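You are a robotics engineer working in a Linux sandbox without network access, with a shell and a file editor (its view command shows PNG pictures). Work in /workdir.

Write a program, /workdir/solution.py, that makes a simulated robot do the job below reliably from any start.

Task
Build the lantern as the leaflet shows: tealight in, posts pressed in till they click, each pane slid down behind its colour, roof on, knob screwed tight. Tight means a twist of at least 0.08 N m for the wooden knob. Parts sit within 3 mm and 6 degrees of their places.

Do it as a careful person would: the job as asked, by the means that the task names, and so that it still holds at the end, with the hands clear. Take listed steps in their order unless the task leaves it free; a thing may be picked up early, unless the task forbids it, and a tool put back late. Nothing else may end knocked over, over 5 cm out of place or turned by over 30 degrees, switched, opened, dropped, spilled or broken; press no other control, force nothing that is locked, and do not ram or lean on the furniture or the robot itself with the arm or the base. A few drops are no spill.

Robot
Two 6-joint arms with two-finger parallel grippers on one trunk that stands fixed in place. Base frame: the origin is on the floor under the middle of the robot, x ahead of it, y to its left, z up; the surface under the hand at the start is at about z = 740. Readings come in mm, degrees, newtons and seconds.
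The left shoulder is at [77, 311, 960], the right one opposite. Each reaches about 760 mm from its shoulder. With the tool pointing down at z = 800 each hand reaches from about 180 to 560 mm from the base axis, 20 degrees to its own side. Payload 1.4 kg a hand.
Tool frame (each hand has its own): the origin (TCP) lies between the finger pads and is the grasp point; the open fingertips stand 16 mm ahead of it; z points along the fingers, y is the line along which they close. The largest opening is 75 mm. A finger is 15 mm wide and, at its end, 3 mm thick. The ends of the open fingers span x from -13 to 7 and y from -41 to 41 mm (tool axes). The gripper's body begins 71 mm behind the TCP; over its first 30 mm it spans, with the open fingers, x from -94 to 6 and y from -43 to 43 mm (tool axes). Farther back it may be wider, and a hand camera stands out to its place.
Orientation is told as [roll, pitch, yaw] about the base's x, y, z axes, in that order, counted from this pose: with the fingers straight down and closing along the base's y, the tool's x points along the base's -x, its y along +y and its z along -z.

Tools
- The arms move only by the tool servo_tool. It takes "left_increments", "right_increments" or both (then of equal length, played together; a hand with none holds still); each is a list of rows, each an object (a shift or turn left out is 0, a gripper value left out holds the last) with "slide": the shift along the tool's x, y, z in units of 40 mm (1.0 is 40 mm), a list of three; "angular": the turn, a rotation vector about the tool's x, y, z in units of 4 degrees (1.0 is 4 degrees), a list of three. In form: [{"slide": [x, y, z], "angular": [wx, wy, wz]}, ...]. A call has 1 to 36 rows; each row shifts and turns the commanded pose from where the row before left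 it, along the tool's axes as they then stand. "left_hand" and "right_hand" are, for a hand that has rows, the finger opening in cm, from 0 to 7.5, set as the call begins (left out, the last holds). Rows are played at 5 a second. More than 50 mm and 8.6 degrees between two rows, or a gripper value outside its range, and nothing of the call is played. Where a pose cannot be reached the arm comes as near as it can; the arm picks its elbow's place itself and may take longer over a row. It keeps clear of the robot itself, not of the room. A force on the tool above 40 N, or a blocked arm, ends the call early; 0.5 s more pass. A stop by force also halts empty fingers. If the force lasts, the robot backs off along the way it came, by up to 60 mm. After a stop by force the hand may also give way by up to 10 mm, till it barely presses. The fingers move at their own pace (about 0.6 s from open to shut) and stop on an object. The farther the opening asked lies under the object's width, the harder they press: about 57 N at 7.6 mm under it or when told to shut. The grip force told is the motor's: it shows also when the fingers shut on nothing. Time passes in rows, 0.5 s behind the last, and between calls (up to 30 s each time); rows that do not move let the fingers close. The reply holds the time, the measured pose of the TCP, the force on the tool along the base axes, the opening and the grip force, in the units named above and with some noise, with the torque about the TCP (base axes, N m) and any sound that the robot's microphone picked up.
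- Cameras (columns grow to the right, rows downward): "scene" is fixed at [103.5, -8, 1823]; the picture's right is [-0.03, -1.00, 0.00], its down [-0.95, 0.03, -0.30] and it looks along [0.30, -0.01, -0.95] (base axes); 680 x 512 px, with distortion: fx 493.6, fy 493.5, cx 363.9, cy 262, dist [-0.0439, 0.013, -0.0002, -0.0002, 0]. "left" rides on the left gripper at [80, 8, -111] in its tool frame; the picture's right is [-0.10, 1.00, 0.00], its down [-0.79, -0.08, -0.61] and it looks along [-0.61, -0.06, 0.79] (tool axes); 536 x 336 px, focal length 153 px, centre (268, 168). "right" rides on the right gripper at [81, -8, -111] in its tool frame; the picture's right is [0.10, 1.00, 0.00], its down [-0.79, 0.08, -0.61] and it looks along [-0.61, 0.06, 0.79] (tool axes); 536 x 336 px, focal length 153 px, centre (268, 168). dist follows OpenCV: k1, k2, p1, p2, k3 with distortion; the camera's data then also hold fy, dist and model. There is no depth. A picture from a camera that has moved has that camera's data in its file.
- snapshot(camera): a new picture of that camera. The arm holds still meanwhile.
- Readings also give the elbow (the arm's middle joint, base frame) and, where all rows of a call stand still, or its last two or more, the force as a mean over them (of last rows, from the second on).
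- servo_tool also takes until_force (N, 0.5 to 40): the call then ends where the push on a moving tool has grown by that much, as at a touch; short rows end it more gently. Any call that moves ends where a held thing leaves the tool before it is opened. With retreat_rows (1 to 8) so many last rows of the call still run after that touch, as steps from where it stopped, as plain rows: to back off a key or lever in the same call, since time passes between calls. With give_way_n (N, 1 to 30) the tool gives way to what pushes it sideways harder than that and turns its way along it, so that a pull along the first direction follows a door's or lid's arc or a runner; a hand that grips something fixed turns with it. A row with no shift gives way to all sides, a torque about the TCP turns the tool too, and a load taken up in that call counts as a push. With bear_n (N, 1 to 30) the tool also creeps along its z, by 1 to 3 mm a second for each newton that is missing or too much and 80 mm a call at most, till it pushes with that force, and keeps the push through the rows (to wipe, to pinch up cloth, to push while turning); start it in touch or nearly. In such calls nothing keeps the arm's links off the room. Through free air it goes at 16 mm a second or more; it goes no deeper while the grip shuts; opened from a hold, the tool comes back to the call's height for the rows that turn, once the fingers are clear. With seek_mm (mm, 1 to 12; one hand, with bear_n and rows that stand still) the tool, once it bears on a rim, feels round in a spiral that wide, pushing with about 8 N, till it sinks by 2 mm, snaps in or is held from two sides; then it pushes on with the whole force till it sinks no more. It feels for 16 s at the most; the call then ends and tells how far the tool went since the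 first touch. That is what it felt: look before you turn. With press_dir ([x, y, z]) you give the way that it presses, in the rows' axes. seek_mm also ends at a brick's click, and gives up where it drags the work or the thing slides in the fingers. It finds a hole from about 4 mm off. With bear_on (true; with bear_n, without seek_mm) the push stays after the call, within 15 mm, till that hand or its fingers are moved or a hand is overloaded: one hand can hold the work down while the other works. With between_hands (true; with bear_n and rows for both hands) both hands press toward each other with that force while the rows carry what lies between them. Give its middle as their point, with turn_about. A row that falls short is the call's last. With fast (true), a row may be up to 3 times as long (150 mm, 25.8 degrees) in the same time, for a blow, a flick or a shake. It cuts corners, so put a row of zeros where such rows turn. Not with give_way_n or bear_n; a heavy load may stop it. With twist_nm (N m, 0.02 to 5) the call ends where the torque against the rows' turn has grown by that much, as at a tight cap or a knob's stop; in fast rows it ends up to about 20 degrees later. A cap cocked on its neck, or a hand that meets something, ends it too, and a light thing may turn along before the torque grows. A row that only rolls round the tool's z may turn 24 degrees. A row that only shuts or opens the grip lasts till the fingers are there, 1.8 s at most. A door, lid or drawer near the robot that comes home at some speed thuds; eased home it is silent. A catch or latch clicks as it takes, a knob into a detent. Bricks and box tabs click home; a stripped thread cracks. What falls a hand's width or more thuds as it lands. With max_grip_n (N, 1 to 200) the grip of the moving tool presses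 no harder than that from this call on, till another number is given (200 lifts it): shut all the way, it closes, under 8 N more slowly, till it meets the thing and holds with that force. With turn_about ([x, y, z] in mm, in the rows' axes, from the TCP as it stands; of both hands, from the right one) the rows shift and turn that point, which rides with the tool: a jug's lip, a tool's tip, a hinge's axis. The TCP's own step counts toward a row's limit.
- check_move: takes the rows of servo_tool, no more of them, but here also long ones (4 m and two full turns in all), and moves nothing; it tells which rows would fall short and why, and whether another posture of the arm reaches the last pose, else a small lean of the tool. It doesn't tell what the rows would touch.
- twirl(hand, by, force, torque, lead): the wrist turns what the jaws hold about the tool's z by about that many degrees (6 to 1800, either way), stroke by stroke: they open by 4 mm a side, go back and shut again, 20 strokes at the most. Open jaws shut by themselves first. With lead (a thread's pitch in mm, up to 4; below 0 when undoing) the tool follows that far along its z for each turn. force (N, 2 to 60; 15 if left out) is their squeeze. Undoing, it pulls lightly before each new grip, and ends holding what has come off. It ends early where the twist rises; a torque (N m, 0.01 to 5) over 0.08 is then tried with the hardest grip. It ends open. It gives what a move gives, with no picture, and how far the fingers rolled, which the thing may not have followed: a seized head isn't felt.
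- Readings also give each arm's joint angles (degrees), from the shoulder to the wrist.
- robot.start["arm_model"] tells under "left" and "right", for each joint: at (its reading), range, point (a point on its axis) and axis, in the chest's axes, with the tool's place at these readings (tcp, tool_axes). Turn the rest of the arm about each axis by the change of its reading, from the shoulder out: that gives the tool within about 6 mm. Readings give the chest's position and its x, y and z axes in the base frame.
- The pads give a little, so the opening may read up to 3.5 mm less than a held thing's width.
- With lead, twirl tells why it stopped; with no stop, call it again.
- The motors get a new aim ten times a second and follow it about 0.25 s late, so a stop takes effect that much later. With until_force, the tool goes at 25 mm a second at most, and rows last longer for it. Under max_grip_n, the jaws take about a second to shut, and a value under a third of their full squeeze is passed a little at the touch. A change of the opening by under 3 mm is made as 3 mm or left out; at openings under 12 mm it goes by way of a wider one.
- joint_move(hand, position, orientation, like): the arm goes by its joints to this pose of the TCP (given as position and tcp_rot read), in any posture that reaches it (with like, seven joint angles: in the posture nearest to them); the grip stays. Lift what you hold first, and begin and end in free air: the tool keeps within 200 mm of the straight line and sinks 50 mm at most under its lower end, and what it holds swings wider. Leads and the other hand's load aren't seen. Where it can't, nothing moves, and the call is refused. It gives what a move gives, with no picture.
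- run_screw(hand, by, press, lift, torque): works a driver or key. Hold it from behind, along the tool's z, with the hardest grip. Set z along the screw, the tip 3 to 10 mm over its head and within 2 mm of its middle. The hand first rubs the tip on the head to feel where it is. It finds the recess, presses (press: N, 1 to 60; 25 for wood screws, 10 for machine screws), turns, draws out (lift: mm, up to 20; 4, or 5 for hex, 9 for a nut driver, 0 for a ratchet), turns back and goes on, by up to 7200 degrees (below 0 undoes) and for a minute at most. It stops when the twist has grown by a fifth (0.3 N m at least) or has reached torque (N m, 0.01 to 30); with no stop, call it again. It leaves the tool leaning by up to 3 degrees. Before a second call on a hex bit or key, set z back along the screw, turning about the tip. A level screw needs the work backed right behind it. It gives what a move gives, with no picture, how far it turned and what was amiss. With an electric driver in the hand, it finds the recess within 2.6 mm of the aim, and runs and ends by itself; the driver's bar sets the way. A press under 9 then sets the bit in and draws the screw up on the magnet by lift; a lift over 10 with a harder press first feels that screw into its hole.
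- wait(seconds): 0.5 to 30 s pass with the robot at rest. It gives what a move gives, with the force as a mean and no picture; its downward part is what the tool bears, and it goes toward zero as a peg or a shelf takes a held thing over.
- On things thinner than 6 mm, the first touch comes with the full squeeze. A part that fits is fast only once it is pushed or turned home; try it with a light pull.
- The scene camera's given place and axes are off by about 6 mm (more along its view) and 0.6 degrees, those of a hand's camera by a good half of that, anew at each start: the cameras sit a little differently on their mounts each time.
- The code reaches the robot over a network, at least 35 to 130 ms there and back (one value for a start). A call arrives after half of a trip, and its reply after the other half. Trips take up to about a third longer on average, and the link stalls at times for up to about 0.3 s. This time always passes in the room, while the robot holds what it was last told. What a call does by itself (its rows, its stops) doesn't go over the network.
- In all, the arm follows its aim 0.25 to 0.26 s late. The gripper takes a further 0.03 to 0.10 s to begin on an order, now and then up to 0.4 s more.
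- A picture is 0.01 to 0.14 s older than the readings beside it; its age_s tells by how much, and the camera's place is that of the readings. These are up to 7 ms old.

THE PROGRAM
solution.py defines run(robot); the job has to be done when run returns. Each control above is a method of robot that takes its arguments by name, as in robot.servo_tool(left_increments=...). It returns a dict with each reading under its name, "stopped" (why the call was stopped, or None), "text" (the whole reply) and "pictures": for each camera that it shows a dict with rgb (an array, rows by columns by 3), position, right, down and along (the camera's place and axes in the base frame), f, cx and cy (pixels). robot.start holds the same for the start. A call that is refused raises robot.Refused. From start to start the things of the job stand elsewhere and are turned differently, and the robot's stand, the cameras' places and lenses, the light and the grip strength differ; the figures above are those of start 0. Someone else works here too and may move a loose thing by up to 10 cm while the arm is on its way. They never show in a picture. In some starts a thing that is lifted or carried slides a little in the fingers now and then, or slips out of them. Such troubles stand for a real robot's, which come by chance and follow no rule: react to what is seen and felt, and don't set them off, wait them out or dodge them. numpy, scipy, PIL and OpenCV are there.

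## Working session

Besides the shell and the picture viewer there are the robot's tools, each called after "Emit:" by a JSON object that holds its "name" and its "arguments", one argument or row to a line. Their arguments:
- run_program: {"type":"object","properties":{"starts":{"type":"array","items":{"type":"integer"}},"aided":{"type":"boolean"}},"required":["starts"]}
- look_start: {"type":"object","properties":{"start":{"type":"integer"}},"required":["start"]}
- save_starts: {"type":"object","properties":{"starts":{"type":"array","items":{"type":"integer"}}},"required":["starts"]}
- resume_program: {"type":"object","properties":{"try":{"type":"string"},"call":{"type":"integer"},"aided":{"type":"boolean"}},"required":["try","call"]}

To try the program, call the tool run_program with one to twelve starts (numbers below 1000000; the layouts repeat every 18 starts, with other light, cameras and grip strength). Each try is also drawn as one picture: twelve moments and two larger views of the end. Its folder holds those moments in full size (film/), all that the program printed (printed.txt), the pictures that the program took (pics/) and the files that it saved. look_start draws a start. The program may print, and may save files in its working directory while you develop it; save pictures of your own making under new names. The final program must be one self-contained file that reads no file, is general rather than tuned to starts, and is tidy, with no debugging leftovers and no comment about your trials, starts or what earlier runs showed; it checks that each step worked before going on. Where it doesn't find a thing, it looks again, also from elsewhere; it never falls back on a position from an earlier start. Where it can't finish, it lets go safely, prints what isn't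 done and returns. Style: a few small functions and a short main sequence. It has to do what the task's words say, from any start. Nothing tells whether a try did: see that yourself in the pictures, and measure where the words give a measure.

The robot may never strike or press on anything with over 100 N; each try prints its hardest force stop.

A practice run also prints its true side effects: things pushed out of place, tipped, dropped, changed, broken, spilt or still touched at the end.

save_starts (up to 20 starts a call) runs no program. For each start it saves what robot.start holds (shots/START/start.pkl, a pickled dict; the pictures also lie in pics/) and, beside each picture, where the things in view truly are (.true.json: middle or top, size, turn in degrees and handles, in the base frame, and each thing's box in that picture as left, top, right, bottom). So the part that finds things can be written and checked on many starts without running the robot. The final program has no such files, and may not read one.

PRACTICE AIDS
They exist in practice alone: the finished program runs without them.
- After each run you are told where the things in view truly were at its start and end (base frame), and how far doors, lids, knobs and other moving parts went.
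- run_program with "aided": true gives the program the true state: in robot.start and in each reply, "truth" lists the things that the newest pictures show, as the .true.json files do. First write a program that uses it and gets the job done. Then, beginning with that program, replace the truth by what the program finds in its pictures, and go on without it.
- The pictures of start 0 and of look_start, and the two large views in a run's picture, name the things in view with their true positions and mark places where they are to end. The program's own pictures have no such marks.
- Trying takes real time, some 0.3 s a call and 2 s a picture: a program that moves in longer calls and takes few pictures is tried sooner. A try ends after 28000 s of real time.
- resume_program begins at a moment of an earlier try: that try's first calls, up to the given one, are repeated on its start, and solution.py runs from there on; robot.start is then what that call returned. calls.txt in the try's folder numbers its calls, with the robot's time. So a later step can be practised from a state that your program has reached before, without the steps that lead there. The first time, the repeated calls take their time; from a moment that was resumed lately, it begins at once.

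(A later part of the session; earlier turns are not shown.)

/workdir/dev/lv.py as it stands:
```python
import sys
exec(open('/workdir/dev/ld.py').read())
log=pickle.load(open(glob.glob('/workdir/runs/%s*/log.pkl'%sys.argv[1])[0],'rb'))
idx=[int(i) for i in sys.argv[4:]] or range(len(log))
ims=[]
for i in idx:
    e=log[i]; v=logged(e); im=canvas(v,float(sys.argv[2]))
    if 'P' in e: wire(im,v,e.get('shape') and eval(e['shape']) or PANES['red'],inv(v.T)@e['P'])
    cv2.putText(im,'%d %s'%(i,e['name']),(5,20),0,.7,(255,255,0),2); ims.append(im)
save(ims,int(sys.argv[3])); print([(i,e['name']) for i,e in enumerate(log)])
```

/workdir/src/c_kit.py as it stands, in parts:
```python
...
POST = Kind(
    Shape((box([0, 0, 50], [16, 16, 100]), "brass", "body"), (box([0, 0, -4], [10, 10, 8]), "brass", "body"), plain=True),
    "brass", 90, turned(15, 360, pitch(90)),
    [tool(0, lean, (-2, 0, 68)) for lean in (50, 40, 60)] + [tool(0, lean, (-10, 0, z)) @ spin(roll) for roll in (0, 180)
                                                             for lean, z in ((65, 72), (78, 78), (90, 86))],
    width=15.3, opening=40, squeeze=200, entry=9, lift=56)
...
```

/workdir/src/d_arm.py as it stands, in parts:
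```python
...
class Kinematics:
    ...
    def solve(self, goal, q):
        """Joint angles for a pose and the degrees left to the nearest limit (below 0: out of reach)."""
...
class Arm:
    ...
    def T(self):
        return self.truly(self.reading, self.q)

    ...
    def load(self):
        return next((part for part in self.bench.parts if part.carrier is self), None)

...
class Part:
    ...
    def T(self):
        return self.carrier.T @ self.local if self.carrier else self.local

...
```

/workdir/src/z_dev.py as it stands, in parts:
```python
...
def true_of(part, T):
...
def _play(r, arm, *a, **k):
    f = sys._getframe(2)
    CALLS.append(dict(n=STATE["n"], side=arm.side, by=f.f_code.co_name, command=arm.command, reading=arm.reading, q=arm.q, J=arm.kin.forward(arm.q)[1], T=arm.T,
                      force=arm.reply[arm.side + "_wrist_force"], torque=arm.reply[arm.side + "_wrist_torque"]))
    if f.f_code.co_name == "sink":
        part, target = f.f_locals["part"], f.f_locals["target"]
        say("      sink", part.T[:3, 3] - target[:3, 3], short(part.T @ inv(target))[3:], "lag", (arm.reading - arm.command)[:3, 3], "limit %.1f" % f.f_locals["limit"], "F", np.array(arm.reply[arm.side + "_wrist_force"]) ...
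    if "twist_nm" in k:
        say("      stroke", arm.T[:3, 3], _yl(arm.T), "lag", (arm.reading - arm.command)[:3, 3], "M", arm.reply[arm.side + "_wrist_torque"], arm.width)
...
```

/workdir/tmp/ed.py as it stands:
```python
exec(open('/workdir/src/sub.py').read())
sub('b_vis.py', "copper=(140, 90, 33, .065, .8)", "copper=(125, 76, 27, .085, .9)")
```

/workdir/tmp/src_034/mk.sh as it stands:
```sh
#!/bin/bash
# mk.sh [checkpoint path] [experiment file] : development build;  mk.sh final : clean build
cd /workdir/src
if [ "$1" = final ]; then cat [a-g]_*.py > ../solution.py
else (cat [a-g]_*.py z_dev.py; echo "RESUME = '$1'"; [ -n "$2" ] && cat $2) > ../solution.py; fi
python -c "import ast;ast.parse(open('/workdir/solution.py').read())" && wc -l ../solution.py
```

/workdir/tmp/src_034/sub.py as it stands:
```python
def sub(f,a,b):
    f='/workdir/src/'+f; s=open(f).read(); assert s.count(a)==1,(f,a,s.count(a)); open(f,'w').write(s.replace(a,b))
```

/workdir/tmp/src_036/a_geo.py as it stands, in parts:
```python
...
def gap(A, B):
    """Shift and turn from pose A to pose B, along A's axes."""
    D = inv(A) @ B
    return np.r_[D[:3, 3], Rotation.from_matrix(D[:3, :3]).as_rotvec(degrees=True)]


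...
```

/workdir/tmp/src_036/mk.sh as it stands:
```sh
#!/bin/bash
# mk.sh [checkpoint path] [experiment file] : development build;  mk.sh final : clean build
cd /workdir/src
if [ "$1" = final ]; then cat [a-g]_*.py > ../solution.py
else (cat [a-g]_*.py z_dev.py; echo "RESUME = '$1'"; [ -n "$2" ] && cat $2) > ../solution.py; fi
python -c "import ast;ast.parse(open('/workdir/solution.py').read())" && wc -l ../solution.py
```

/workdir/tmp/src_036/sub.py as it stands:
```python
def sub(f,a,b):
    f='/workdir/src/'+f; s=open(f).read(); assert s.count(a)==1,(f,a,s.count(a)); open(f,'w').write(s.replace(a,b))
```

View /workdir/runs/038_start56/film.png

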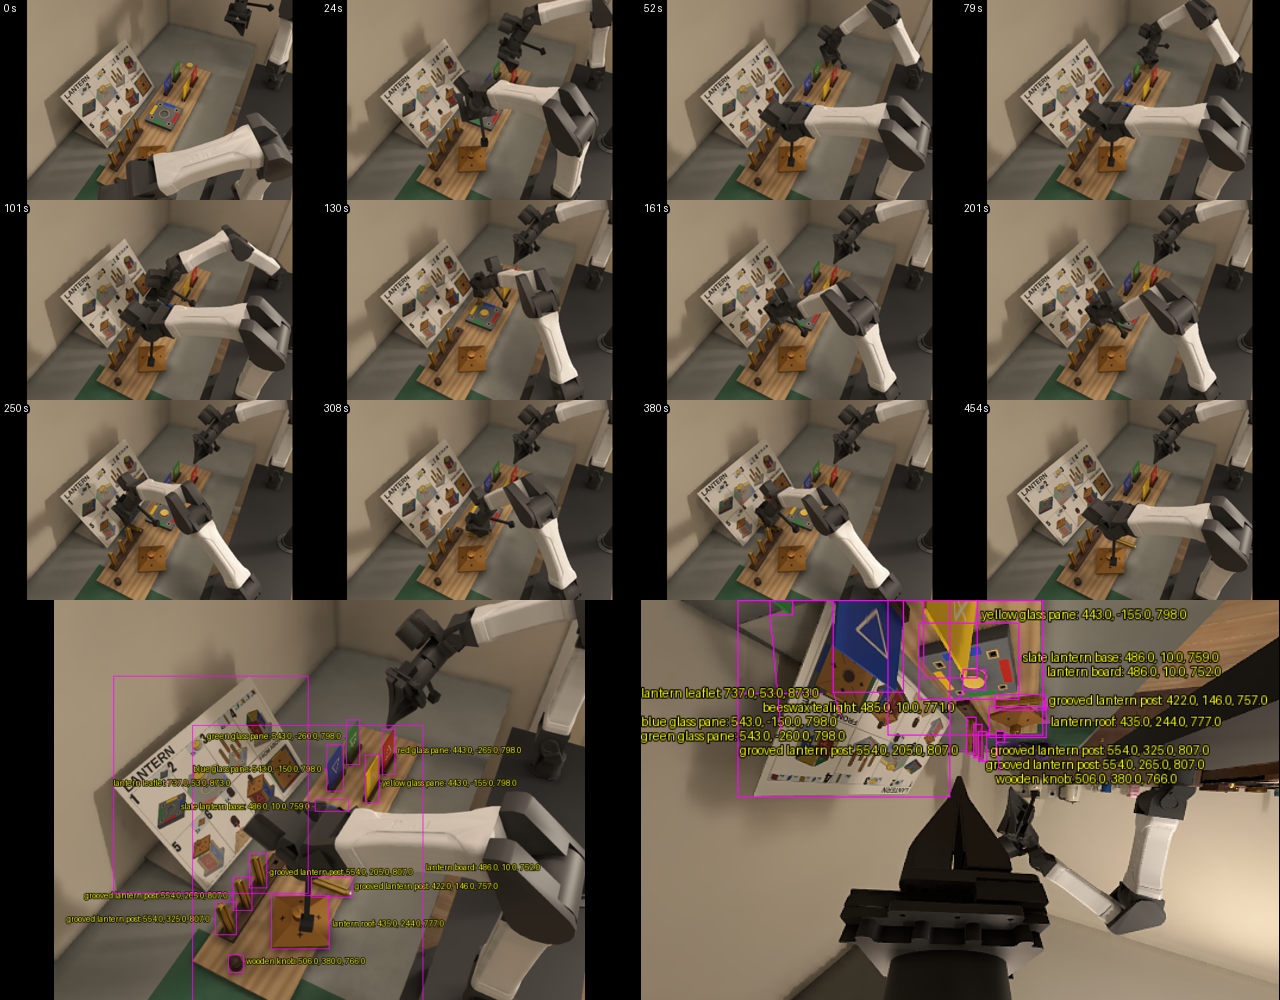

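```bash
cd /workdir; awk '/===== post 1/{f=1} f' runs/038_start56/printed.txt | sed 's/  */ /g' | cut -c1-170 | sed -n 12,62p; CROP=60 python src/lv.py 038_start56 3 4 38 39 40 41 42 43 44 45
```

```text
[101 113s] settled [-0.3 0.2 -0.3] [-0. 0.1 0.1] lag [-2.7 -0.9 -0.8]
[102 115s] fingers l 0 -> 14.6 56.7
[104 117s] look l 37 0.84 jump [ 1.5 -0.1 0.2 -0. -0. 0. ] base [-0.5 0.1 0.1]
[104 117s] watch post [37] 0.70 (0.70 0.77) moved [ 0.3 0.1 0.4 -0.3 -0.6 0.3] | est [ 66.2 134.9 89.3] true [ 67. 134. 88.] tilt 1
[105 119s] swing l [ 40.2 -43.9 103.8] yaw -0 lean 49 lag [-2.6 0.2 -0.3]
[106 119s] look l 38 0.73 jump [-0.1 -1. 0.2 -0.3 -0.2 0.7] base [-0.5 0.1 0.1]
[107 119s] look r 39 0.77 jump [-0.4 0.1 -1.1 0.3 -0.2 0. ] base [-0.1 0.1 0.1]
[107 119s] watch post [38, 39] 0.64 (0.64 0.63) moved [-0.1 0.1 0.2 -0.3 0.3 0.2] | est [ 40.6 -45.5 80.9] true [ 41. -46. 81.] tilt 1
[109 121s] look l 40 0.66 jump [ 0.5 -0.6 -0.1 0.1 0.2 0.2] base [-0.3 0.3 0.1]
[110 121s] look r 41 0.79 jump [-0. 0.1 -0.1 0. 0. -0. ] base [-0. 0.2 0.1]
[110 121s] watch post [40, 41] 0.64 (0.64 0.66) moved [-0.3 0.1 0.1 -0.3 0.2 0.3] | est [ 41.3 -44.9 61. ] true [ 42. -45. 60.] tilt 1
[113 124s] settled [ 0.9 -0. -1. ] [-0. -0.1 -0.1] lag [-2. -0.1 -4.8]
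[114 125s] sink [ 0.5 0.7 13.1] [ 0. -0. 0.1] lag [-1.8 0.5 -2.2] limit 5.4 F [ 2.6 -2.1 0.2]
[115 126s] sink [-0.2 -0.3 11.1] [-0.1 -0.1 -0. ] lag [-2.2 0.1 -0.7] limit 5.4 F [ 0.6 -0.8 1.7]
[116 127s] sink [-0.1 -0.3 7.9] [ 0. -0. 0.1] lag [-2.2 -0.2 -0.3] limit 5.4 F [-1.2 0.5 1.6]
[117 128s] sink [-0.4 -0.6 3.5] [-0.1 -0. 0.1] lag [-2.6 -0.5 -1.2] limit 5.4 F [-3.3 2.1 1.9]
[118 129s] sink [ 0.1 -0.8 1. ] [-0.2 -0.1 0.1] lag [-2.5 -1. -0.2] limit 5.4 F [ 0.4 -0.9 3.2]
[119 130s] sink [ 3.4 -0.2 -0.3] [ 0. -0.8 0.2] lag [-0.1 -1. 2.1] limit 5.4 F [-3.6 3. 6.1]
[120 131s] sink [ 4.4 -0.2 -0.7] [ 0.1 -0.9 0.3] lag [ 2.5 -1.3 5.2] limit 5.4 F [-4.8 3. 5.7]
[121 132s] sink [ 5.8 -0.7 -1.1] [-0.2 -1.4 0.1] lag [ 5.6 -1.8 8.3] limit 5.4 F [ 2.5 -2.2 6.9]
[122 133s] sink [ 5.2 -1.3 -1.7] [-0.2 -1. 0.3] lag [ 8.4 -2.7 11.2] limit 30.0 F [-4.8 4.2 6.6]
[123 134s] sink [ 4.3 -2.7 -2. ] [-0.5 -1.1 0.2] lag [10.1 -4.4 14.4] limit 30.0 F [ 2.1 -1.3 8. ]
[124 136s] sink [ 5.2 -1.3 -2.9] [-0.5 -1.2 0.4] lag [12.9 -4.6 17. ] limit 30.0 F [-4.8 3.8 8.8]
[125 137s] sink [ 5.5 -0.6 -3.5] [-0.5 -0.9 0.2] lag [15.2 -4.5 19.9] limit 30.0 F [-4.8 3. 11.4]
[126 138s] sink [ 5.5 -1. -4.1] [-0.2 -0.5 0.2] lag [16.4 -5.3 22.8] limit 30.0 F [-5.4 4.8 13.4]
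[127 139s] sink [ 5.9 -0.3 -4.8] [-0. -0.6 0.2] lag [17.7 -5.4 25.6] limit 30.0 F [-4.7 4.1 14.4]
[128 140s] sink [ 6.9 -0.6 -5.7] [ 0. -0.8 0.2] lag [19.5 -5.9 28.2] limit 30.0 F [-4.3 2.7 18.5]
[129 141s] sink [ 7.9 -0. -6.2] [-0. -1.1 -0.1] lag [20.8 -5.7 31.2] limit 30.0 F [-7.7 5.1 19.6]
the post does not click; trying again
[131 145s] fingers l 0 -> 14.6 56.9
[132 146s] swing lack 0.36 2 [66.2 34.9 88.7]
[133 147s] swing l [ 66. 35.9 124. ] yaw 0 lean 50 lag [-0.2 1.1 -4.7]
[134 148s] swing l [ 62.4 135. 90.8] yaw 0 lean 49 lag [-4.3 0.2 -6.2]
[135 148s] look l 42 0.75 jump [ 0.4 0.1 0.2 -0.1 0. 0. ] base [-0.2 0.2 0.1]
[135 148s] watch post [42] 0.76 (0.76 0.80) moved [ 0.7 -0.1 -0.3 0.1 1.1 -0.2] | est [ 61.7 134.5 67.1] true [ 61. 134. 68.] tilt 6
[137 150s] look l 43 0.78 jump [-0.5 0.1 0.1 0.1 0. -0. ] base [-0.1 0.2 0. ]
[137 150s] watch post [43] 0.79 (0.79 0.78) moved [ 0.2 -0.2 1.3 0.1 -0.3 -0.2] | est [ 66.1 133.5 51.7] true [ 65. 133. 54.] tilt 4
[140 152s] settled [-0.2 0.1 -0.8] [-0.1 0.1 -0. ] lag [-3.4 -0. -3.7]
[141 153s] sink [ 0.6 0.8 13.8] [-0. -0. 0.1] lag [-2.7 0.8 -0.6] limit 5.0 F [-0.1 0.1 0.8]
[142 154s] sink [ 0.5 -0.5 10.4] [-0. -0. -0.] lag [-2.4 0.1 -0.5] limit 5.0 F [0. 0.5 1.2]
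[143 155s] sink [ 0.4 -0.9 7.4] [-0.1 -0. -0. ] lag [-2.2 -0.6 -0. ] limit 5.0 F [-3.3 1.2 2.6]
[144 156s] sink [ 3.9 -1.4 6.3] [ 0. -0.8 -0. ] lag [ 0.5 -1.8 2.5] limit 5.0 F [-3. 1.8 5.2]
[145 157s] sink [ 6.6 -1.2 5.6] [-0.3 -1.8 0.2] lag [ 3.9 -2.3 5.3] limit 5.0 F [-4.1 1.7 3.5]
[147 159s] look l 44 0.78 jump [ 0.7 -0.2 0.4 -0. 0.1 0. ] base [-0.3 0.5 -0.1]
[147 159s] watch post [44] 0.68 (0.68 0.74) moved [ 1. -0.2 -0.2 0.1 1.3 -0.2] | est [ 68.9 134. 51.9] true [ 67. 134. 55.] tilt 8
[149 160s] look l 45 0.78 jump [ 0.1 -0. 0. 0. 0. 0. ] base [-0.3 0.5 -0.1]
[149 160s] watch post [45] 0.67 (0.67 0.74) moved [-0.1 -0.1 -0.2 0.1 0.4 -0.2] | est [ 65.2 135.5 51.1] true [ 64. 135. 54.] tilt 9
[152 162s] settled [-0.4 0.3 -0.2] [ 0. 0.2 -0.1] lag [-2.7 1. -4.1]
[153 163s] sink [ 0.9 -0.4 13.7] [-0.2 -0.1 0.1] lag [-1.8 0.8 -1.6] limit 5.0 F [ 0.1 -0.2 1.7]
[154 164s] sink [ 0.1 -1. 9.1] [-0.1 0.1 -0.1] lag [-1.9 -0. -2.6] limit 5.0 F [-4.3 2.7 2.5]
[155 165s] sink [0.8 0.3 6.2] [ 0.2 -0.2 -0.1] lag [-1.5 0.3 -1.9] limit 5.0 F [-2.2 0.5 1.7]
```

View /workdir/tmp/a.png

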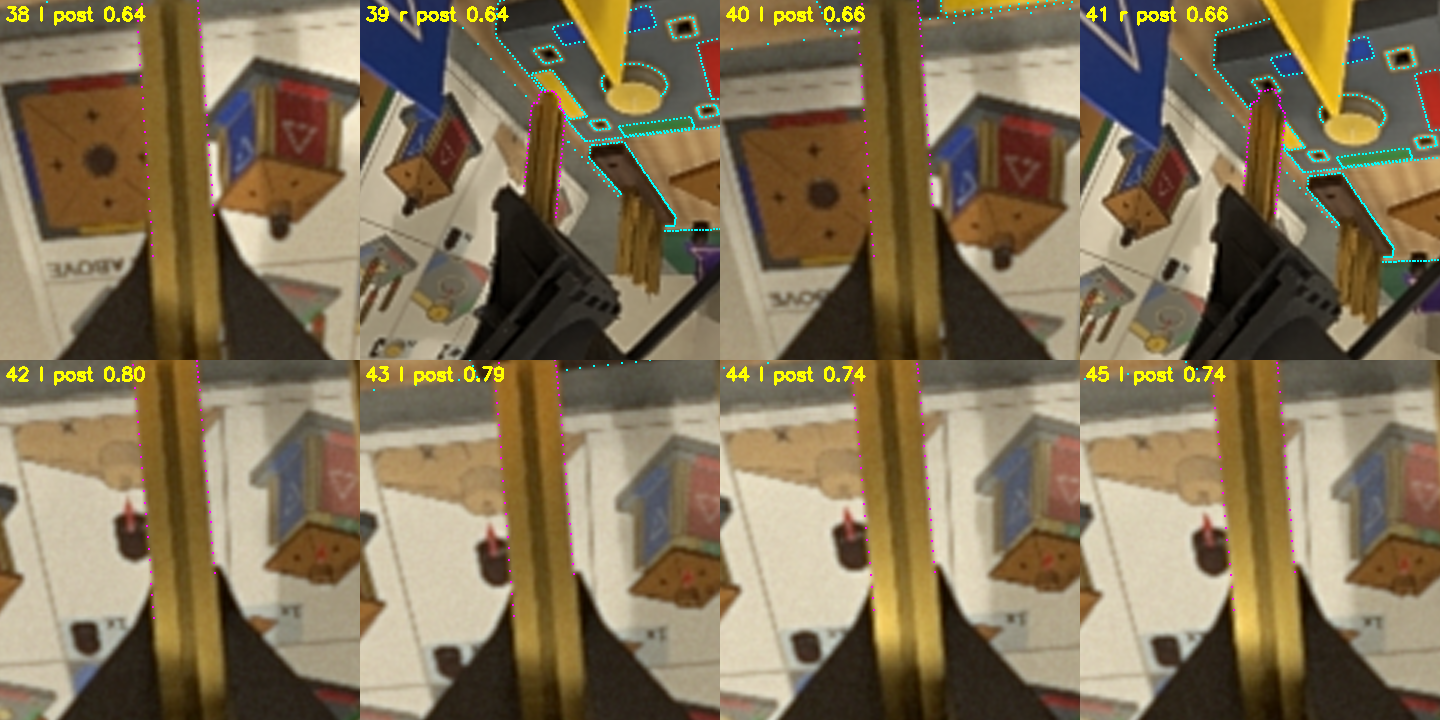

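```bash
cd /workdir; cat > tmp/press.py <<'E'
import sys,glob,re,numpy as np
for f in sorted(sum([glob.glob('/workdir/runs/%s*/printed.txt'%r) for r in sys.argv[1:]],[])):
    L=open(f).read().split('\n'); out=[]
    for i,l in enumerate(L):
        if 'heard: snap' in l or 'does not click' in l:
            s=[x for x in L[i-3:i+2] if ' sink ' in x]
            if not s: continue
            s=s[-2] if len(s)>1 and 'snap' in l else s[-1]
            v=[np.array(x.split(),float) for x in re.findall(r'\[([-\d. ]+)\]',s)]
            out.append('%s x%4.1f z%4.1f lag %3.0f,%2.0f F%3.0f'%('ok' if 'snap' in l else 'NO',v[0][0],v[0][2],v[2][0],v[2][2],v[3][2]))
    print(f.split('/')[-2][-6:].replace('start',''),' | '.join(out))
E
python tmp/press.py 034 036 038; awk '/===== post 1/{f=1} f' runs/036_start44/printed.txt | grep "sink\|snap" | sed 's/  */ /g' | cut -c1-170 | head -11
```

```text
tart20 ok x 4.5 z-4.3 lag   8,17 F 16 | ok x 5.0 z-0.4 lag   6,11 F 13 | ok x 3.9 z-0.9 lag   4,11 F 14 | ok x 5.7 z-2.9 lag   5, 8 F 13
tart24 ok x 4.8 z-4.6 lag   8,15 F 14 | ok x 6.3 z-4.3 lag   8,14 F 14 | ok x 5.5 z-1.0 lag   5,11 F 14 | ok x 5.0 z-0.2 lag   4, 9 F 14
tart26 ok x 5.2 z-2.7 lag   6,17 F 15 | ok x 5.7 z-1.5 lag   9,17 F 15 | ok x 4.2 z-1.6 lag   6,14 F 16 | ok x 4.2 z-0.4 lag   4, 8 F 13
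tart29 ok x 4.5 z-2.1 lag   6,15 F 11 | ok x 4.8 z-2.8 lag  10,17 F 14 | ok x 4.2 z-1.9 lag   4,14 F 16 | ok x 6.0 z-0.8 lag   8,13 F 10
tart30 ok x-0.5 z-2.1 lag  -2,14 F 15 | ok x 6.3 z-1.4 lag   9,15 F 11 | ok x 4.6 z-0.6 lag   3,11 F 13 | ok x 5.1 z-1.3 lag   5,11 F 15
tart31 ok x 5.6 z-2.6 lag   7,13 F 12 | ok x 6.2 z-1.0 lag  10,13 F 12 | ok x 6.0 z-1.9 lag   5,10 F 11 | ok x 6.1 z-1.3 lag   8,11 F 13
tart32 ok x 5.5 z-2.5 lag  11,17 F 12 | ok x 6.8 z-4.3 lag  12,15 F 11 | ok x 4.3 z-1.2 lag   4,10 F 11 | ok x 5.7 z-1.3 lag  10,11 F 13
tart33 ok x 5.0 z-2.8 lag  10,16 F 16 | ok x 7.0 z-1.5 lag   8,13 F 13 | ok x 3.4 z-0.9 lag   3,10 F 14 | ok x 4.9 z-0.2 lag   2, 8 F 12
tart34 ok x-0.3 z-2.1 lag  -1,18 F 15 | ok x 5.5 z-0.8 lag   6,13 F 11 | ok x 4.3 z-0.6 lag   4,12 F 13 | ok x 4.7 z-0.3 lag   6,12 F 12
tart35 ok x 4.6 z-2.4 lag   9,17 F 13 | ok x 6.0 z-0.2 lag  12,16 F 10 | ok x 5.9 z-1.0 lag   9,15 F 13 | ok x 6.5 z-1.3 lag   9,14 F 13
tart37 ok x 4.7 z-2.3 lag   6,13 F 14 | ok x 5.6 z-1.7 lag   7,13 F 14 | ok x 4.1 z-1.8 lag   5,11 F 15 | ok x 4.2 z-0.1 lag   1, 6 F 13
tart40 ok x 2.6 z-1.1 lag   3,12 F 13 | ok x 4.3 z-1.8 lag   5,13 F 14 | ok x 5.1 z-1.9 lag   6,14 F 13 | ok x 3.9 z-0.4 lag   2, 8 F 14
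tart42 ok x 4.2 z-3.8 lag   8,16 F 14 | ok x 5.8 z-1.6 lag   7,13 F 13 | ok x 4.2 z-0.9 lag   6,12 F 14 | ok x 5.4 z-0.3 lag   7,12 F 13
tart43 ok x 3.6 z-4.6 lag   3,15 F 12 | ok x 5.7 z-2.9 lag   8,16 F 15 | ok x 4.5 z-4.5 lag   6,15 F 13 | ok x 5.7 z-0.8 lag   6,12 F 14
tart44 ok x-1.0 z-2.2 lag  -3,14 F 15 | ok x 4.7 z-1.0 lag   2,11 F 15 | ok x 4.3 z-1.5 lag   6,14 F 15 | ok x 2.2 z-0.7 lag   1, 8 F 15
tart45 ok x 3.1 z-3.5 lag   6,16 F 13 | ok x 4.6 z-1.8 lag   5,10 F 12 | ok x 4.0 z-1.0 lag   6,15 F 13 | ok x 4.0 z-1.1 lag   5,10 F 14
tart46 ok x 3.2 z-4.5 lag   9,18 F 17 | ok x 6.0 z-2.6 lag  11,16 F 14 | ok x 5.4 z-0.9 lag  10,13 F 11 | ok x 5.5 z-1.6 lag   9,14 F 14
tart47 ok x 6.8 z-2.3 lag  13,19 F 11 | ok x 5.2 z-1.9 lag  11,16 F 12 | ok x 4.0 z-1.0 lag   4,12 F 12 | ok x 5.7 z-0.5 lag   6,11 F 11
tart48 ok x-0.6 z-2.5 lag  -1,18 F 14 | ok x 4.4 z-1.9 lag   8,14 F 14 | ok x 4.7 z-1.5 lag   6,14 F 14 | ok x 5.0 z-0.8 lag   6,11 F 12
tart50 ok x 4.2 z-3.4 lag   5,14 F 15 | ok x 4.4 z-1.9 lag   6,14 F 14 | ok x 2.0 z-1.5 lag   3,11 F 15 | ok x 5.0 z-0.8 lag   5, 8 F 14
tart51 ok x-0.7 z-0.6 lag  -1,11 F 11 | ok x 6.7 z-1.5 lag  13,18 F 13 | ok x 5.2 z-1.3 lag   9,14 F 11 | ok x 5.9 z-1.0 lag   8,12 F 13
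tart52 ok x-0.7 z-2.8 lag  -2,16 F 12 | ok x 6.1 z-1.1 lag  10,14 F 12
tart53 ok x 5.9 z-2.8 lag  10,16 F 12 | ok x 6.3 z-0.9 lag   8,12 F 11 | ok x 4.7 z-2.4 lag   9,14 F 13 | ok x 6.4 z-0.6 lag   9,10 F 12
tart55 ok x 3.6 z-3.8 lag   6,15 F 14 | ok x 6.5 z-2.0 lag   9,16 F 13 | ok x 4.8 z-1.6 lag   7,17 F 15 | ok x 3.0 z-0.6 lag   2,10 F 13
tart56 NO x 7.9 z-6.2 lag  21,31 F 20
tart57 ok x 4.2 z-2.4 lag   5,14 F 13 | ok x 6.5 z-2.2 lag  12,16 F 12 | ok x 5.4 z-3.9 lag   6,12 F 14 | NO x-0.5 z-4.5 lag  -0,31 F 16 | NO x-0.0 z-3.7 lag   0,32 F 12 | NO x-0.4 z-4.3 lag  -4,32 F 12
tart58 
tart59 ok x-0.6 z-1.8 lag  -3,14 F 14
tart60 ok x 6.1 z-2.3 lag   7,14 F 11 | ok x 6.5 z-1.3 lag   8,11 F 13
tart61 ok x 5.6 z-3.9 lag  13,22 F 15 | ok x 4.3 z-3.3 lag   7,14 F 13 | ok x 2.3 z-0.9 lag   4,12 F 14 | ok x 6.0 z-1.6 lag   9,13 F 16
tart62 ok x-0.5 z-1.9 lag  -2,12 F 14 | ok x 5.6 z-2.2 lag   8,13 F 13
tart63 NO x-1.2 z-8.1 lag   3,31 F 24 | ok x-1.2 z-2.6 lag  -6,19 F 14 | ok x 5.4 z-0.6 lag   9,15 F 13
[84 94s] sink [-0.6 0.6 11.2] [0.3 0. 0. ] lag [-0.8 2.6 -0.6] limit 5.0 F [ 2.4 -1.5 0.2]
[85 95s] sink [0.1 0.2 7.9] [-0. 0.1 -0.1] lag [-0.5 2.7 -0.4] limit 5.0 F [-9.9 4.9 0.2]
[86 96s] sink [ 0.1 -0.3 5.8] [-0. 0.1 -0.1] lag [-0.4 2.3 1. ] limit 5.0 F [-1.4 0.3 1.7]
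[87 97s] sink [-0. -0.3 1.5] [-0.1 0. -0.1] lag [-0.4 2.3 0.2] limit 5.0 F [-5.8 3.2 0. ]
[88 98s] sink [-0.7 -0.8 0.7] [-0.4 0. 0.1] lag [-1.1 2. 3. ] limit 5.0 F [ 4.8 -0.5 6.4]
[89 99s] sink [-0.9 -0.6 -0.1] [-0.7 0.1 0. ] lag [-1.6 2.3 5.7] limit 5.0 F [1.3 2.5 9.4]
[90 100s] sink [-1.3 -1.1 -0.5] [-0.5 0.4 0.2] lag [-2.3 1.7 8.7] limit 30.0 F [-7.5 7.9 8.7]
[91 101s] sink [-1. -1.2 -1.5] [-0.5 0.6 0.1] lag [-2.3 1.2 11.2] limit 30.0 F [ 1.8 5.3 14.7]
[92 102s] sink [-1. -2. -2.2] [-0.7 0.5 0. ] lag [-2.6 0.2 14. ] limit 30.0 F [-6.1 6.9 15.2]
[93 103s] !! ['heard: snap']
[93 103s] sink [-1.1 -1.9 -4.1] [-0.7 0.1 -0.2] lag [-3.5 -0.4 15.7] limit 30.0 F [-0.3 7.2 18. ]
```

```bash
cd /workdir; awk '/===== post 1/{f=1} f' runs/038_start63/printed.txt | grep "sink\|snap\|watch\|again\|spot.*True\|at_home\|=====\|fingers" | sed 's/  */ /g' | cut -c1-170 | head -60
```

```text
[84 106s] ===== post 1
[95 118s] fingers l 0 -> 15.0 53.8
[97 120s] watch post [31] 0.68 (0.52 0.68) moved [12.5 -0.3 -5.3 -0.1 -8.2 0.1] | est [ 60.2 135.5 83. ] true [ 63. 135. 77.] tilt 11
[100 125s] watch post [32, 33] 0.80 (0.66 0.80) moved [ 3. -0.1 3.4 -0. -2.9 -0.2] | est [ 45.5 -40.6 74.5] true [ 46. -40. 73.] tilt 2
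[103 126s] watch post [34, 35] 0.83 (0.83 0.82) moved [ 0.8 -0.2 0.5 -0. -0.3 -0.1] | est [ 43. -42.5 60.2] true [ 43. -42. 60.] tilt 0
[106 130s] sink [-0.1 0.5 10.1] [-0. -0.1 -0.1] lag [-1.6 0.7 -0.1] limit 5.9 F [-3.7 2.7 -1.3]
[107 131s] sink [-0.5 0.6 8.5] [-0. -0.1 -0.1] lag [-2.2 1.1 1.8] limit 5.9 F [ 2.3 -1.1 -0.4]
[108 132s] sink [-0.7 -0.5 4.5] [-0. 0.1 0.1] lag [-2.5 0.5 1.3] limit 5.9 F [0.7 0.2 1.6]
[109 133s] sink [-0.1 0.3 1.5] [-0. 0.1 0.2] lag [-2.3 0.9 1.8] limit 5.9 F [ 2.7 -1.5 3.7]
[110 134s] sink [-0.2 -1.5 1. ] [-0.2 0.1 -0. ] lag [-2.3 -0.4 4.8] limit 5.9 F [-2. 2.7 3.9]
[111 134s] sink [ 0.6 -3.5 0.2] [-0.7 0. -0.1] lag [-1.7 -2.6 7.6] limit 5.9 F [-0.1 0.3 5.5]
[112 136s] sink [ 1.6 -6. -1. ] [-1.6 -0.1 -0.3] lag [-0.5 -5.8 10. ] limit 30.0 F [ 3.6 -1.8 8.4]
[113 137s] sink [ 1.3 -7. -1.9] [-1.5 -0.1 -0.4] lag [ 0.1 -9.5 12.6] limit 30.0 F [ 2.9 -3. 10.3]
[114 138s] sink [ 1.4 -7.7 -2.3] [-1.4 -0.7 -0.2] lag [ 0.3 -13.1 15.7] limit 30.0 F [ 4.2 -2.7 11.3]
[115 139s] sink [ 1.5 -7.1 -3.4] [-0.7 -0.3 -0.1] lag [ 1.1 -14.2 18. ] limit 30.0 F [-6.8 5.9 11.8]
[116 140s] sink [ 1.9 -6.8 -4. ] [-0.6 -0.2 -0.1] lag [ 2.4 -14.8 20.9] limit 30.0 F [ 1.4 -1.2 17.2]
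[117 142s] sink [ 1.1 -7.6 -4.4] [-0.7 -0.3 -0. ] lag [ 2.7 -17.1 24. ] limit 30.0 F [ 0.5 -1. 17.5]
[118 143s] sink [ 1.1 -8. -5.2] [-0.8 -0.2 0. ] lag [ 3.3 -18.2 26.7] limit 30.0 F [-1. 0.4 20.8]
[119 144s] sink [ 1. -8.2 -6.2] [-0.7 0. -0.1] lag [ 4.1 -19.7 29.2] limit 30.0 F [-4.6 4.9 23.7]
[120 145s] sink [-1.2 -8.6 -8.1] [-0.7 0.2 -0.1] lag [ 2.8 -21. 30.8] limit 30.0 F [-2.1 2.5 24. ]
the post does not click; trying again
[122 149s] fingers l 0 -> 14.3 53.9
[126 154s] watch post [36] 0.86 (0.86 0.87) moved [ 0.3 -0.2 -1.3 0.1 1.7 -0.1] | est [ 63. 135.1 71.4] true [ 64. 136. 71.] tilt 4
[128 156s] watch post [37] 0.87 (0.87 0.88) moved [-0. -0.2 -0.3 0. 0.3 -0. ] | est [ 66.1 136.9 55.6] true [ 67. 137. 54.] tilt 3
[132 160s] sink [ 1.7 0.2 12.3] [-0. -0.4 -0. ] lag [-1. 1.9 0.9] limit 6.0 F [-0.4 0.2 1.1]
[133 161s] sink [ 0.3 -0.7 8.8] [-0.2 -0.2 0.2] lag [-1.3 1.3 0.9] limit 6.0 F [-2.9 1.5 0.3]
[134 162s] sink [ 0.4 -0.7 6.3] [0. 0. 0.2] lag [-0.9 0.7 1.8] limit 6.0 F [1. 0. 2.]
[135 163s] sink [ 0.7 -0.6 3.4] [0. 0. 0.2] lag [-0.3 0.3 2.4] limit 6.0 F [0.8 0.7 2. ]
[136 164s] sink [2.6 0.8 1.3] [-0.1 -0.5 0.2] lag [1.4 1.3 3.9] limit 6.0 F [-1.2 0.6 5.5]
[137 165s] sink [ 5.2 -0.1 0.7] [-0.2 -1.2 0.2] lag [4.4 1.1 6.9] limit 6.0 F [ 1.4 -1.2 6.3]
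[139 168s] fingers l 40 -> 39.5 0.1
[143 173s] spot roof 38 True [-40. 231.1 -19.5 -0.5 -0.6 53.3] [76.4 76.4 36.9 64. 44.1 25.8]
[145 175s] spot roof 39 True [-39.4 232.1 -18.8 0.2 0.2 53. ] [76.9 76.8 76.7 76.5 63.1 11.5 44.1]
[147 178s] spot knob 40 True [ 33.3 336.6 -7.1 -116. 21.3 115.7] [82.5 65.7 83. 69. 65.6 66.3]
[149 180s] spot knob 41 True [ 33.5 337.4 -7. -117. 19.5 117. ] [72.6 73.5 44.4 42.5 38.9 32.4 47.2]
[152 185s] spot post 42 True [ 70.1 134.9 -7.6 0.1 -1.8 -1.2] [79.5 79.1 63.5 64.1 53.3 56.2 52.4 57.5]
[154 188s] spot post 43 True [ 70. 135.2 -8.3 -0.3 -2.8 2.3] [83.1 49.8 38.5 49.2 54.1 46. 49. ]
[164 200s] fingers l 0 -> 15.4 53.9
[166 202s] watch post [47] 0.78 (0.78 0.79) moved [-1.5 -0.1 0.1 -0.1 -1.1 0. ] | est [ 68.1 136. 90.5] true [ 68. 134. 92.] tilt 0
[170 206s] watch post [48, 49] 0.70 (0.70 0.76) moved [-1.4 -0. -1. -0.1 2.3 0.1] | est [ 44.8 -40.9 83.4] true [ 45. -41. 83.] tilt 3
[173 208s] watch post [50, 51] 0.81 (0.81 0.81) moved [ 0.1 -0. 0.7 -0. 0.3 0.1] | est [ 43.5 -43. 60.1] true [ 43. -43. 60.] tilt 1
[177 212s] sink [-1. -0.7 13.4] [-0.2 0.1 0. ] lag [-1.5 2.4 0.4] limit 5.6 F [-0.1 0.5 0.8]
[178 213s] sink [ 0. -0.4 10.2] [-0.2 0.1 0. ] lag [-1.1 2.4 0.7] limit 5.6 F [-0.5 0.3 0.8]
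[179 214s] sink [-0.6 -0.3 6.3] [-0.2 0.1 0. ] lag [-1.6 2.4 0.3] limit 5.6 F [ 0.2 -0.5 1.7]
[180 215s] sink [-1.1 -1. 3.6] [ 0. 0.1 -0.1] lag [-2.5 1.3 1.1] limit 5.6 F [1.1 0.1 1.8]
[181 216s] sink [-1. -1.2 1. ] [-0.3 0. -0. ] lag [-3.1 0.7 2. ] limit 5.6 F [ 1.1 -0.9 4.2]
[182 217s] sink [-0.9 -1.1 0.8] [-0.6 0.3 -0.2] lag [-3.3 0.5 5.2] limit 5.6 F [-5.8 4.3 6.1]
[183 218s] sink [-1.7 -2.6 -0.1] [-0.7 0.7 -0.4] lag [-4.1 -1.3 7.8] limit 5.6 F [-6.7 6.9 8.7]
[184 220s] sink [-1.4 -3.5 -0.9] [-1.1 0.3 -0.4] lag [-4.8 -2.9 10.5] limit 30.0 F [ 2.1 2. 10.7]
[185 221s] sink [-1.1 -3.5 -1.8] [-1.2 0.3 -0.3] lag [-5.1 -4.4 13. ] limit 30.0 F [-2.1 3.2 12.8]
[186 222s] sink [-1.3 -4.4 -1.9] [-1. 0.3 -0.3] lag [-5.9 -7. 16.5] limit 30.0 F [-1.3 4.5 14.6]
[187 223s] sink [-1.2 -4.8 -2.6] [-1.2 0.2 -0.4] lag [-6.5 -9.4 19.2] limit 30.0 F [-6.3 7. 14.3]
[188 224s] !! ['heard: snap']
[188 224s] sink [-1.6 -4.4 -3.9] [-1.2 0.4 -0.7] lag [ -7.4 -11.5 21.4] limit 30.0 F [-1.5 4.7 15.8]
[191 229s] fingers l 40 -> 40.2 0.0
[195 233s] ===== post 2
[206 246s] fingers l 0 -> 15.0 53.5
[208 248s] watch post [57] 0.78 (0.78 0.77) moved [-0.7 -0.4 -0.5 0.1 -0.2 -0.2] | est [ 69.1 196.6 89.5] true [ 67. 195. 90.] tilt 0
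[211 250s] watch post [58, 59] 0.76 (0.76 0.76) moved [ 0.5 -0.4 -0.8 0.1 -0.1 -0.2] | est [40.6 44.5 78.3] true [40. 44. 79.] tilt 1
[214 252s] watch post [60, 61] 0.74 (0.74 0.72) moved [-0.3 -0.3 -1.5 0.1 0. -0.2] | est [41.5 45.2 62. ] true [40. 44. 61.] tilt 1
```

```bash
cd /workdir; cat tmp/short.py; python - <<'E'
exec(open('/workdir/src/sub.py').read())
import os; os.chdir('/workdir/src')
sub('z_dev.py','''"F", np.array(arm.reply[arm.side + "_wrist_force"]))''','''"F", np.array(arm.reply[arm.side + "_wrist_force"]), gap(arm.command, arm.reading)[3:], true_of(part, part.T)[-38:] if part.kind is POST else "")''')
import pickle
L=pickle.load(open('/workdir/runs/038_start56/log.pkl','rb'))
print([t for t in L[41]['truth'] if 'post' in t['name']][0])
E
cd src; ./mk.sh /workdir/runs/038_start56/cp_93.pkl ../tmp/short.py
```

```text
def _early(arm, part):
    if arm.bench.parts.index(part) > 1: raise RuntimeError("enough")
wrap(G, "insist", None, _early)
{'name': 'grooved lantern post', 'centre': [553.0, 325.0, 807.0], 'size': [16.0, 16.0, 110.0], 'yaw': -90.0, 'tilt': 0, 'foot_top_z': [752.0, 862.0]}
1413 ../solution.py
```

Emit:
{"name": "resume_program", "arguments": {
  "try": "038_start56",
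  "call": 93,
  "aided": true
}}

```text
start 56: the program ran to its end; ended at 359 s after 247 calls; force stops 0; side effects: none; picture: runs/039_start56/film.png
truly, at the start (base frame, mm): beeswax tealight middle [510.0, -380.0, 756.0], turned -113.0 degrees; red glass pane middle [442.0, -265.0, 798.0], turned -90.0 degrees; blue glass pane middle [542.0, -150.0, 798.0], turned -90.0 degrees; yellow glass pane middle [442.0, -155.0, 798.0], turned -90.0 degrees; green glass pane middle [542.0, -260.0, 798.0], turned -90.0 degrees; lantern roof middle [434.0, 234.0, 777.0], turned -61.0 degrees; grooved lantern post middle [553.0, 325.0, 807.0], turned -90.0 degrees; grooved lantern post middle [553.0, 265.0, 807.0], turned -90.0 degrees; grooved lantern post middle [553.0, 205.0, 807.0], turned -90.0 degrees; grooved lantern post middle [553.0, 145.0, 807.0], turned -90.0 degrees; wooden knob middle [505.0, 380.0, 766.0], turned -90.0 degrees; purple moon cloth middle [418.0, 605.0, 763.0], its own corners [[350.0, 643.0, 740.0], [337.0, 532.0, 741.0], [557.0, 514.0, 740.0], [476.0, 714.0, 740.0]], 38% lying open
truly, at the end (base frame, mm): beeswax tealight middle [484.0, 10.0, 771.0], turned -170.0 degrees; red glass pane middle [442.0, -265.0, 798.0], turned -90.0 degrees; blue glass pane middle [543.0, -150.0, 798.0], turned -90.0 degrees; yellow glass pane middle [442.0, -155.0, 798.0], turned -90.0 degrees; green glass pane middle [542.0, -260.0, 798.0], turned -90.0 degrees; lantern roof middle [434.0, 234.0, 777.0], turned -61.0 degrees; grooved lantern post middle [553.0, 325.0, 807.0], turned -90.0 degrees; grooved lantern post middle [553.0, 265.0, 807.0], turned -90.0 degrees; grooved lantern post middle [553.0, 205.0, 807.0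], turned -90.0 degrees; grooved lantern post middle [587.0, 145.0, 768.0], turned -92.0 degrees; wooden knob middle [505.0, 380.0, 766.0], turned -90.0 degrees; slate lantern base middle [485.0, 10.0, 759.0], turned -90.0 degrees; lantern board middle [485.0, 10.0, 752.0], turned -90.0 degrees; lantern leaflet middle [727.0, 56.0, 873.0], turned -93.0 degrees
 yaw -0 lean 25 lag [-2.2 -0.  -1.4]
[338 353s]     look l 54 0.77 jump [ 0.1 -0.3 -0.4  0.   0.  -0. ] base [ 0.1  0.  -0. ]
[338 353s]    spot post 54 True [ 62.7 137.7   6.    3.2 100.3  -0.5] [79.3 76.1 77.  79.4 69.2 79.2 72.9]
[338 353s]   plan post inf  cpu 40
no grip takes the post to its place; trying again
Stopped, as the post could not be fitted. Not fitted: post, post, post, post, yellow pane, green pane, red pane, blue pane, roof, knob.
[338 353s]     swing lack 0.41 2 [ 50.9 151.1 110.4]
[339 356s]     swing l [ 51.5 151.1 150.3] yaw -15 lean 26 lag [ 0.5 -0.  -0. ]
[340 358s]     swing l [-71.5 190.9 198.9] yaw -65 lean 56 lag [-1.5  0.9 -1.2]
[340 358s] END cpu 41 wall 847
```

```bash
cd /workdir; grep "sink\|snap\|watch\|again" runs/039_start56/printed.txt | sed 's/  */ /g; s/limit [0-9.]* //' | cut -c1-190 | head -34
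```

```text
[106 119s] watch post [3] 0.73 (0.73 0.78) moved [-0.5 0. 0.4 -0.4 -1.3 0.4] | est [ 66.7 136.1 89.9] true [ 66. 135. 89.] tilt 1
[109 121s] watch post [4, 5] 0.61 (0.61 0.61) moved [ 0.3 0. 0.2 -0.3 0.5 0.3] | est [ 41.4 -42.3 81.6] true [ 41. -43. 81.] tilt 2
[112 123s] watch post [6, 7] 0.65 (0.65 0.65) moved [ 0.1 0.1 -0. -0.2 0.4 0.1] | est [ 41. -42.2 59.5] true [ 41. -42. 59.] tilt 2
[115 126s] sink [ 0.2 -1.2 11.1] [-0.2 -0.2 -0. ] lag [-2. -0.1 -0.6] F [0.2 0.1 0.7] [0.3 0.5 0. ] . 56.1] true [ 45. -44. 56.] tilt 0
[116 127s] sink [-0.2 -0.7 8.8] [-0.1 -0.1 -0.1] lag [-2.2 -0.4 0.6] F [-4.3 4.9 0.7] [0.4 0.4 0. ] .5 53.8] true [ 44. -43. 54.] tilt 0
[117 128s] sink [ 0.6 -0.7 5.2] [-0.2 -0.2 -0.1] lag [-1.9 -0.7 0.5] F [0.5 0.2 0.7] [ 0.6 0.2 -0. ] .5 50.2] true [ 45. -44. 51.] tilt 0
[118 129s] sink [-0.1 -1. 0.9] [0.1 0.3 0.2] lag [-1.7 -1.7 -0.3] F [-4.4 3.8 0. ] [ 0.3 0.6 -0.1] .9 45.9] true [ 45. -44. 46.] tilt 1
[119 130s] sink [3.2 0. 0. ] [ 0.1 -0.5 0.2] lag [ 0.8 -1.4 2.4] F [ 2.2 -1.9 4.2] [ 0.2 -0. -0.1] .9 45. ] true [ 46. -44. 46.] tilt 2
[120 131s] sink [ 5.2 -0.5 -1. ] [-0.2 -1.4 0.5] lag [ 3.6 -1.7 5. ] F [-1.7 0.9 5.4] [ 0. -1.3 -0.5] .2 44. ] true [ 48. -44. 46.] tilt 5
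[121 132s] sink [ 5.1 -1.1 -1. ] [-0.2 -1.2 0.3] lag [ 6.2 -2.6 8.4] F [ 2.4 -1.5 4. ] [ 0. -2.1 -0.7] .9 44. ] true [ 48. -44. 46.] tilt 5
[122 133s] sink [ 5. -1.4 -1.6] [-0.2 -1. 0.3] lag [ 8.8 -3.4 11.3] F [-0.5 1.2 5. ] [-0. -2.8 -0.9] .1 43.4] true [ 48. -44. 46.] tilt 5
[123 134s] sink [ 4.8 -1.7 -2.1] [-0.4 -1.1 0.2] lag [11.2 -4.3 14.3] F [-4.1 4. 5.2] [ 0.2 -3.6 -1.2] .3 42.9] true [ 48. -44. 46.] tilt 5
[124 136s] sink [ 5.3 -1.1 -2.5] [-0.5 -1.1 0.2] lag [13.7 -4.5 17.4] F [0.3 0. 7.1] [ 0.3 -4.4 -1.6] .6 42.5] true [ 48. -44. 46.] tilt 5
[125 137s] sink [ 5.4 -0.7 -3.8] [-0. -0.7 0.3] lag [15.3 -5. 19.6] F [-4.7 4.4 9.8] [ 0. -4.8 -1.7] .5 41.2] true [ 49. -44. 46.] tilt 6
[126 138s] sink [ 6.3 -0.4 -4.2] [-0. -0.9 0.1] lag [16.5 -5.2 22.7] F [-0.8 -0.6 12.1] [ 0. -5.5 -1.7] .3 40.7] true [ 50. -44. 46.] tilt 6
[127 139s] sink [ 6.9 -0.1 -5.1] [ 0.1 -0.7 0.1] lag [18.2 -5.4 25.4] F [-6.4 5. 14.4] [-0.1 -5.9 -1.6] .1 39.9] true [ 50. -44. 46.] tilt 7
[128 140s] sink [ 7.4 0.5 -6. ] [ 0.2 -0.5 0.1] lag [19.4 -5.1 28. ] F [-7.1 4.7 16.4] [-0.3 -6.2 -1.6] .5 39. ] true [ 50. -44. 46.] tilt 7
[129 141s] sink [ 8.1 0.3 -6.6] [ 0.1 -0.8 0.2] lag [20.4 -5. 30.9] F [-6. 1.7 20.7] [-0.4 -6.9 -1.6] .7 38.4] true [ 51. -44. 46.] tilt 8
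the post does not click; trying again
[135 148s] watch post [8] 0.78 (0.78 0.80) moved [ 0.2 -0.1 -0.5 0.1 0.8 -0.2] | est [ 62.1 135.3 69.3] true [ 62. 135. 69.] tilt 5
[137 150s] watch post [9] 0.79 (0.79 0.78) moved [-0.1 -0.1 -0.3 0.1 0.3 -0.2] | est [ 65. 134.6 54.5] true [ 65. 134. 55.] tilt 4
[141 153s] sink [ 0.3 0.7 12.7] [ 0. 0. -0.] lag [-2.2 0.4 0.6] F [-3. 1.8 0.5] [0.2 0.4 0. ] .7 50.7] true [ 67. 134. 51.] tilt 3
[142 154s] sink [-0.7 0.3 9. ] [ 0.1 0.4 -0.1] lag [-2.4 0.3 0.4] F [-5.2 1.9 2.6] [0.2 0.8 0.2] .2 47. ] true [ 67. 134. 48.] tilt 3
[143 155s] sink [ 2.6 -0.4 8.1] [ 0.1 -0.3 0. ] lag [-0.1 -0.3 3.1] F [-0.4 0.1 4.3] [0.1 0.4 0.2] .5 46.1] true [ 69. 134. 48.] tilt 6
[144 156s] sink [ 5.1 -0.8 7.2] [-0.1 -1.3 0.1] lag [ 2.7 -1. 5.7] F [-0.9 0.5 5.5] [ 0. -0.8 0. ] .2 45.2] true [ 71. 134. 47.] tilt 7
[146 158s] watch post [10] 0.70 (0.70 0.70) moved [ 0.8 -0.1 -0.7 0.1 1.4 -0.1] | est [ 67.5 133.2 53. ] true [ 68. 133. 54.] tilt 8
[148 159s] watch post [11] 0.69 (0.69 0.69) moved [-0.2 -0.1 -0.3 0.1 0.5 -0.2] | est [ 62.8 135.5 51.2] true [ 63. 135. 52.] tilt 8
[152 162s] sink [ 1. 0.1 14.2] [-0.2 -0.1 -0. ] lag [-1.5 -0.2 0.7] F [ 0.4 -0.4 0.8] [ 0.3 0.8 -0.1] .1 52.2] true [ 68. 133. 54.] tilt 6
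[153 163s] sink [0.3 0.3 9.2] [-0.1 -0.1 -0. ] lag [-1.6 0.1 -0.7] F [ 0.1 -0.1 1.3] [ 0.3 0.7 -0.2] .2 47.2] true [ 67. 134. 50.] tilt 6
[154 164s] sink [ 1.2 -0.4 6.7] [-0.1 -0.3 -0.1] lag [-0.8 -0.2 0.4] F [-3.6 1.9 4. ] [ 0.4 0.4 -0.2] .6 44.7] true [ 68. 134. 48.] tilt 7
[155 165s] sink [ 4.5 -0.9 5.4] [ 0.2 -0.9 -0.2] lag [ 2.3 -1.3 2.8] F [ 0.7 -0.7 3.7] [ 0.4 -0.4 -0. ] 8 43.4] true [ 71. 133. 47.] tilt 10
[156 166s] sink [5.6 0.2 5.5] [-0. -1.4 -0. ] lag [ 5.3 -0.8 6.5] F [ 1.4 -0.8 2.7] [ 0.4 -1.5 -0.1] 43.5] true [ 71. 133. 47.] tilt 10
[158 168s] watch post [12] 0.60 (0.60 0.64) moved [ 0.9 -0.1 -0.2 0.1 0.9 -0.2] | est [ 68.7 135.2 53.2] true [ 69. 134. 56.] tilt 11
[160 169s] watch post [13] 0.58 (0.58 0.59) moved [-0. -0.1 -0.1 0.1 0.2 -0.2] | est [ 67.9 134.1 53. ] true [ 69. 134. 56.] tilt 11
```

```bash
cd /workdir; cat > tmp/stiff.py <<'E'
import sys; runs=sys.argv[1:]; sys.argv=['x']
exec(open('/workdir/src/lv.py').read())
np.set_printoptions(precision=2)
for d in sorted(sum([glob.glob('/workdir/runs/%s*'%r) for r in runs],[])):
  C=pickle.load(open(d+'/calls.pkl','rb'))
  for side in ('left','right'):
    D,Tq=[],[]
    for c in C:
        if c['side']!=side or c['by'] not in('sink',): continue
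        R=c['reading'][:3,:3]; w=np.r_[R.T@c['force']/1000*180/np.pi,R.T@c['torque']]
        D.append(np.linalg.solve(c['J'],gap(c['command'],c['reading']))); Tq.append(c['J'].T@w)
    if len(D)<20: continue
    D,Tq=np.array(D),np.array(Tq); k=[];r=[]
    for j in range(6):
        A=np.c_[D[:,j],np.ones(len(D))]; s=np.linalg.lstsq(A,Tq[:,j],rcond=None)[0]; k.append(s[0]); r.append((A@s-Tq[:,j]).std())
    print(d[-11:],side[0],'K',np.array(k),'res',np.array(r),'range',np.ptp(D,axis=0).round(1))
E
python tmp/stiff.py 039 036_start4[2-5] 038_start63 038_start57
```

```text
036_start42 l K [1.58 5.93 1.34 0.13 0.18 0.08] res [0.49 1.07 1.35 0.5  0.16 0.08] range [0.5 1.4 1.2 4.  3.7 1.8]
036_start42 r K [ 1.23  2.84  0.76  0.07  0.01 -0.3 ] res [0.58 1.5  1.64 1.2  0.22 0.18] range [0.4 1.5 1.7 1.9 1.  0.7]
036_start43 l K [3.49 5.36 0.17 0.06 0.2  0.18] res [0.65 0.93 1.27 0.59 0.3  0.12] range [0.5 1.4 1.9 4.2 4.  2.6]
036_start43 r K [1.12 4.71 1.06 0.07 0.25 0.17] res [0.47 1.48 1.43 0.77 0.15 0.11] range [0.4 1.3 2.2 3.  2.2 1.6]
036_start44 l K [ 4.44  5.63 -0.25  0.34  0.21  0.19] res [0.69 1.22 1.52 0.69 0.22 0.14] range [1.  1.7 1.7 4.4 5.5 3. ]
036_start44 r K [ 1.49  2.56  0.64 -0.19  0.05  0.28] res [0.57 1.32 1.34 0.97 0.23 0.14] range [0.3 1.8 1.9 2.5 1.8 1.2]
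036_start45 l K [2.83 5.07 1.45 0.11 0.16 0.14] res [0.68 1.32 1.42 0.63 0.23 0.11] range [0.8 1.8 1.8 4.1 4.6 1.9]
036_start45 r K [-0.44  3.41  0.03  0.15  0.12  0.15] res [0.31 1.28 1.24 0.63 0.12 0.1 ] range [0.6 1.6 1.8 2.  1.7 1.2]
038_start57 l K [2.66 5.33 0.71 0.21 0.22 0.1 ] res [0.58 1.14 1.15 0.42 0.29 0.09] range [ 1.2  1.7  1.7  6.8 12.5  2.8]
038_start63 l K [ 1.92  4.16 -1.72  0.24  0.2   0.15] res [0.47 1.28 1.86 0.64 0.17 0.1 ] range [0.6 3.4 2.5 5.2 8.8 3.2]
039_start56 l K [0.91 4.42 0.66 0.19 0.2  0.09] res [0.37 1.39 1.52 0.72 0.15 0.09] range [0.6 2.4 2.2 7.6 4.6 1.8]
```

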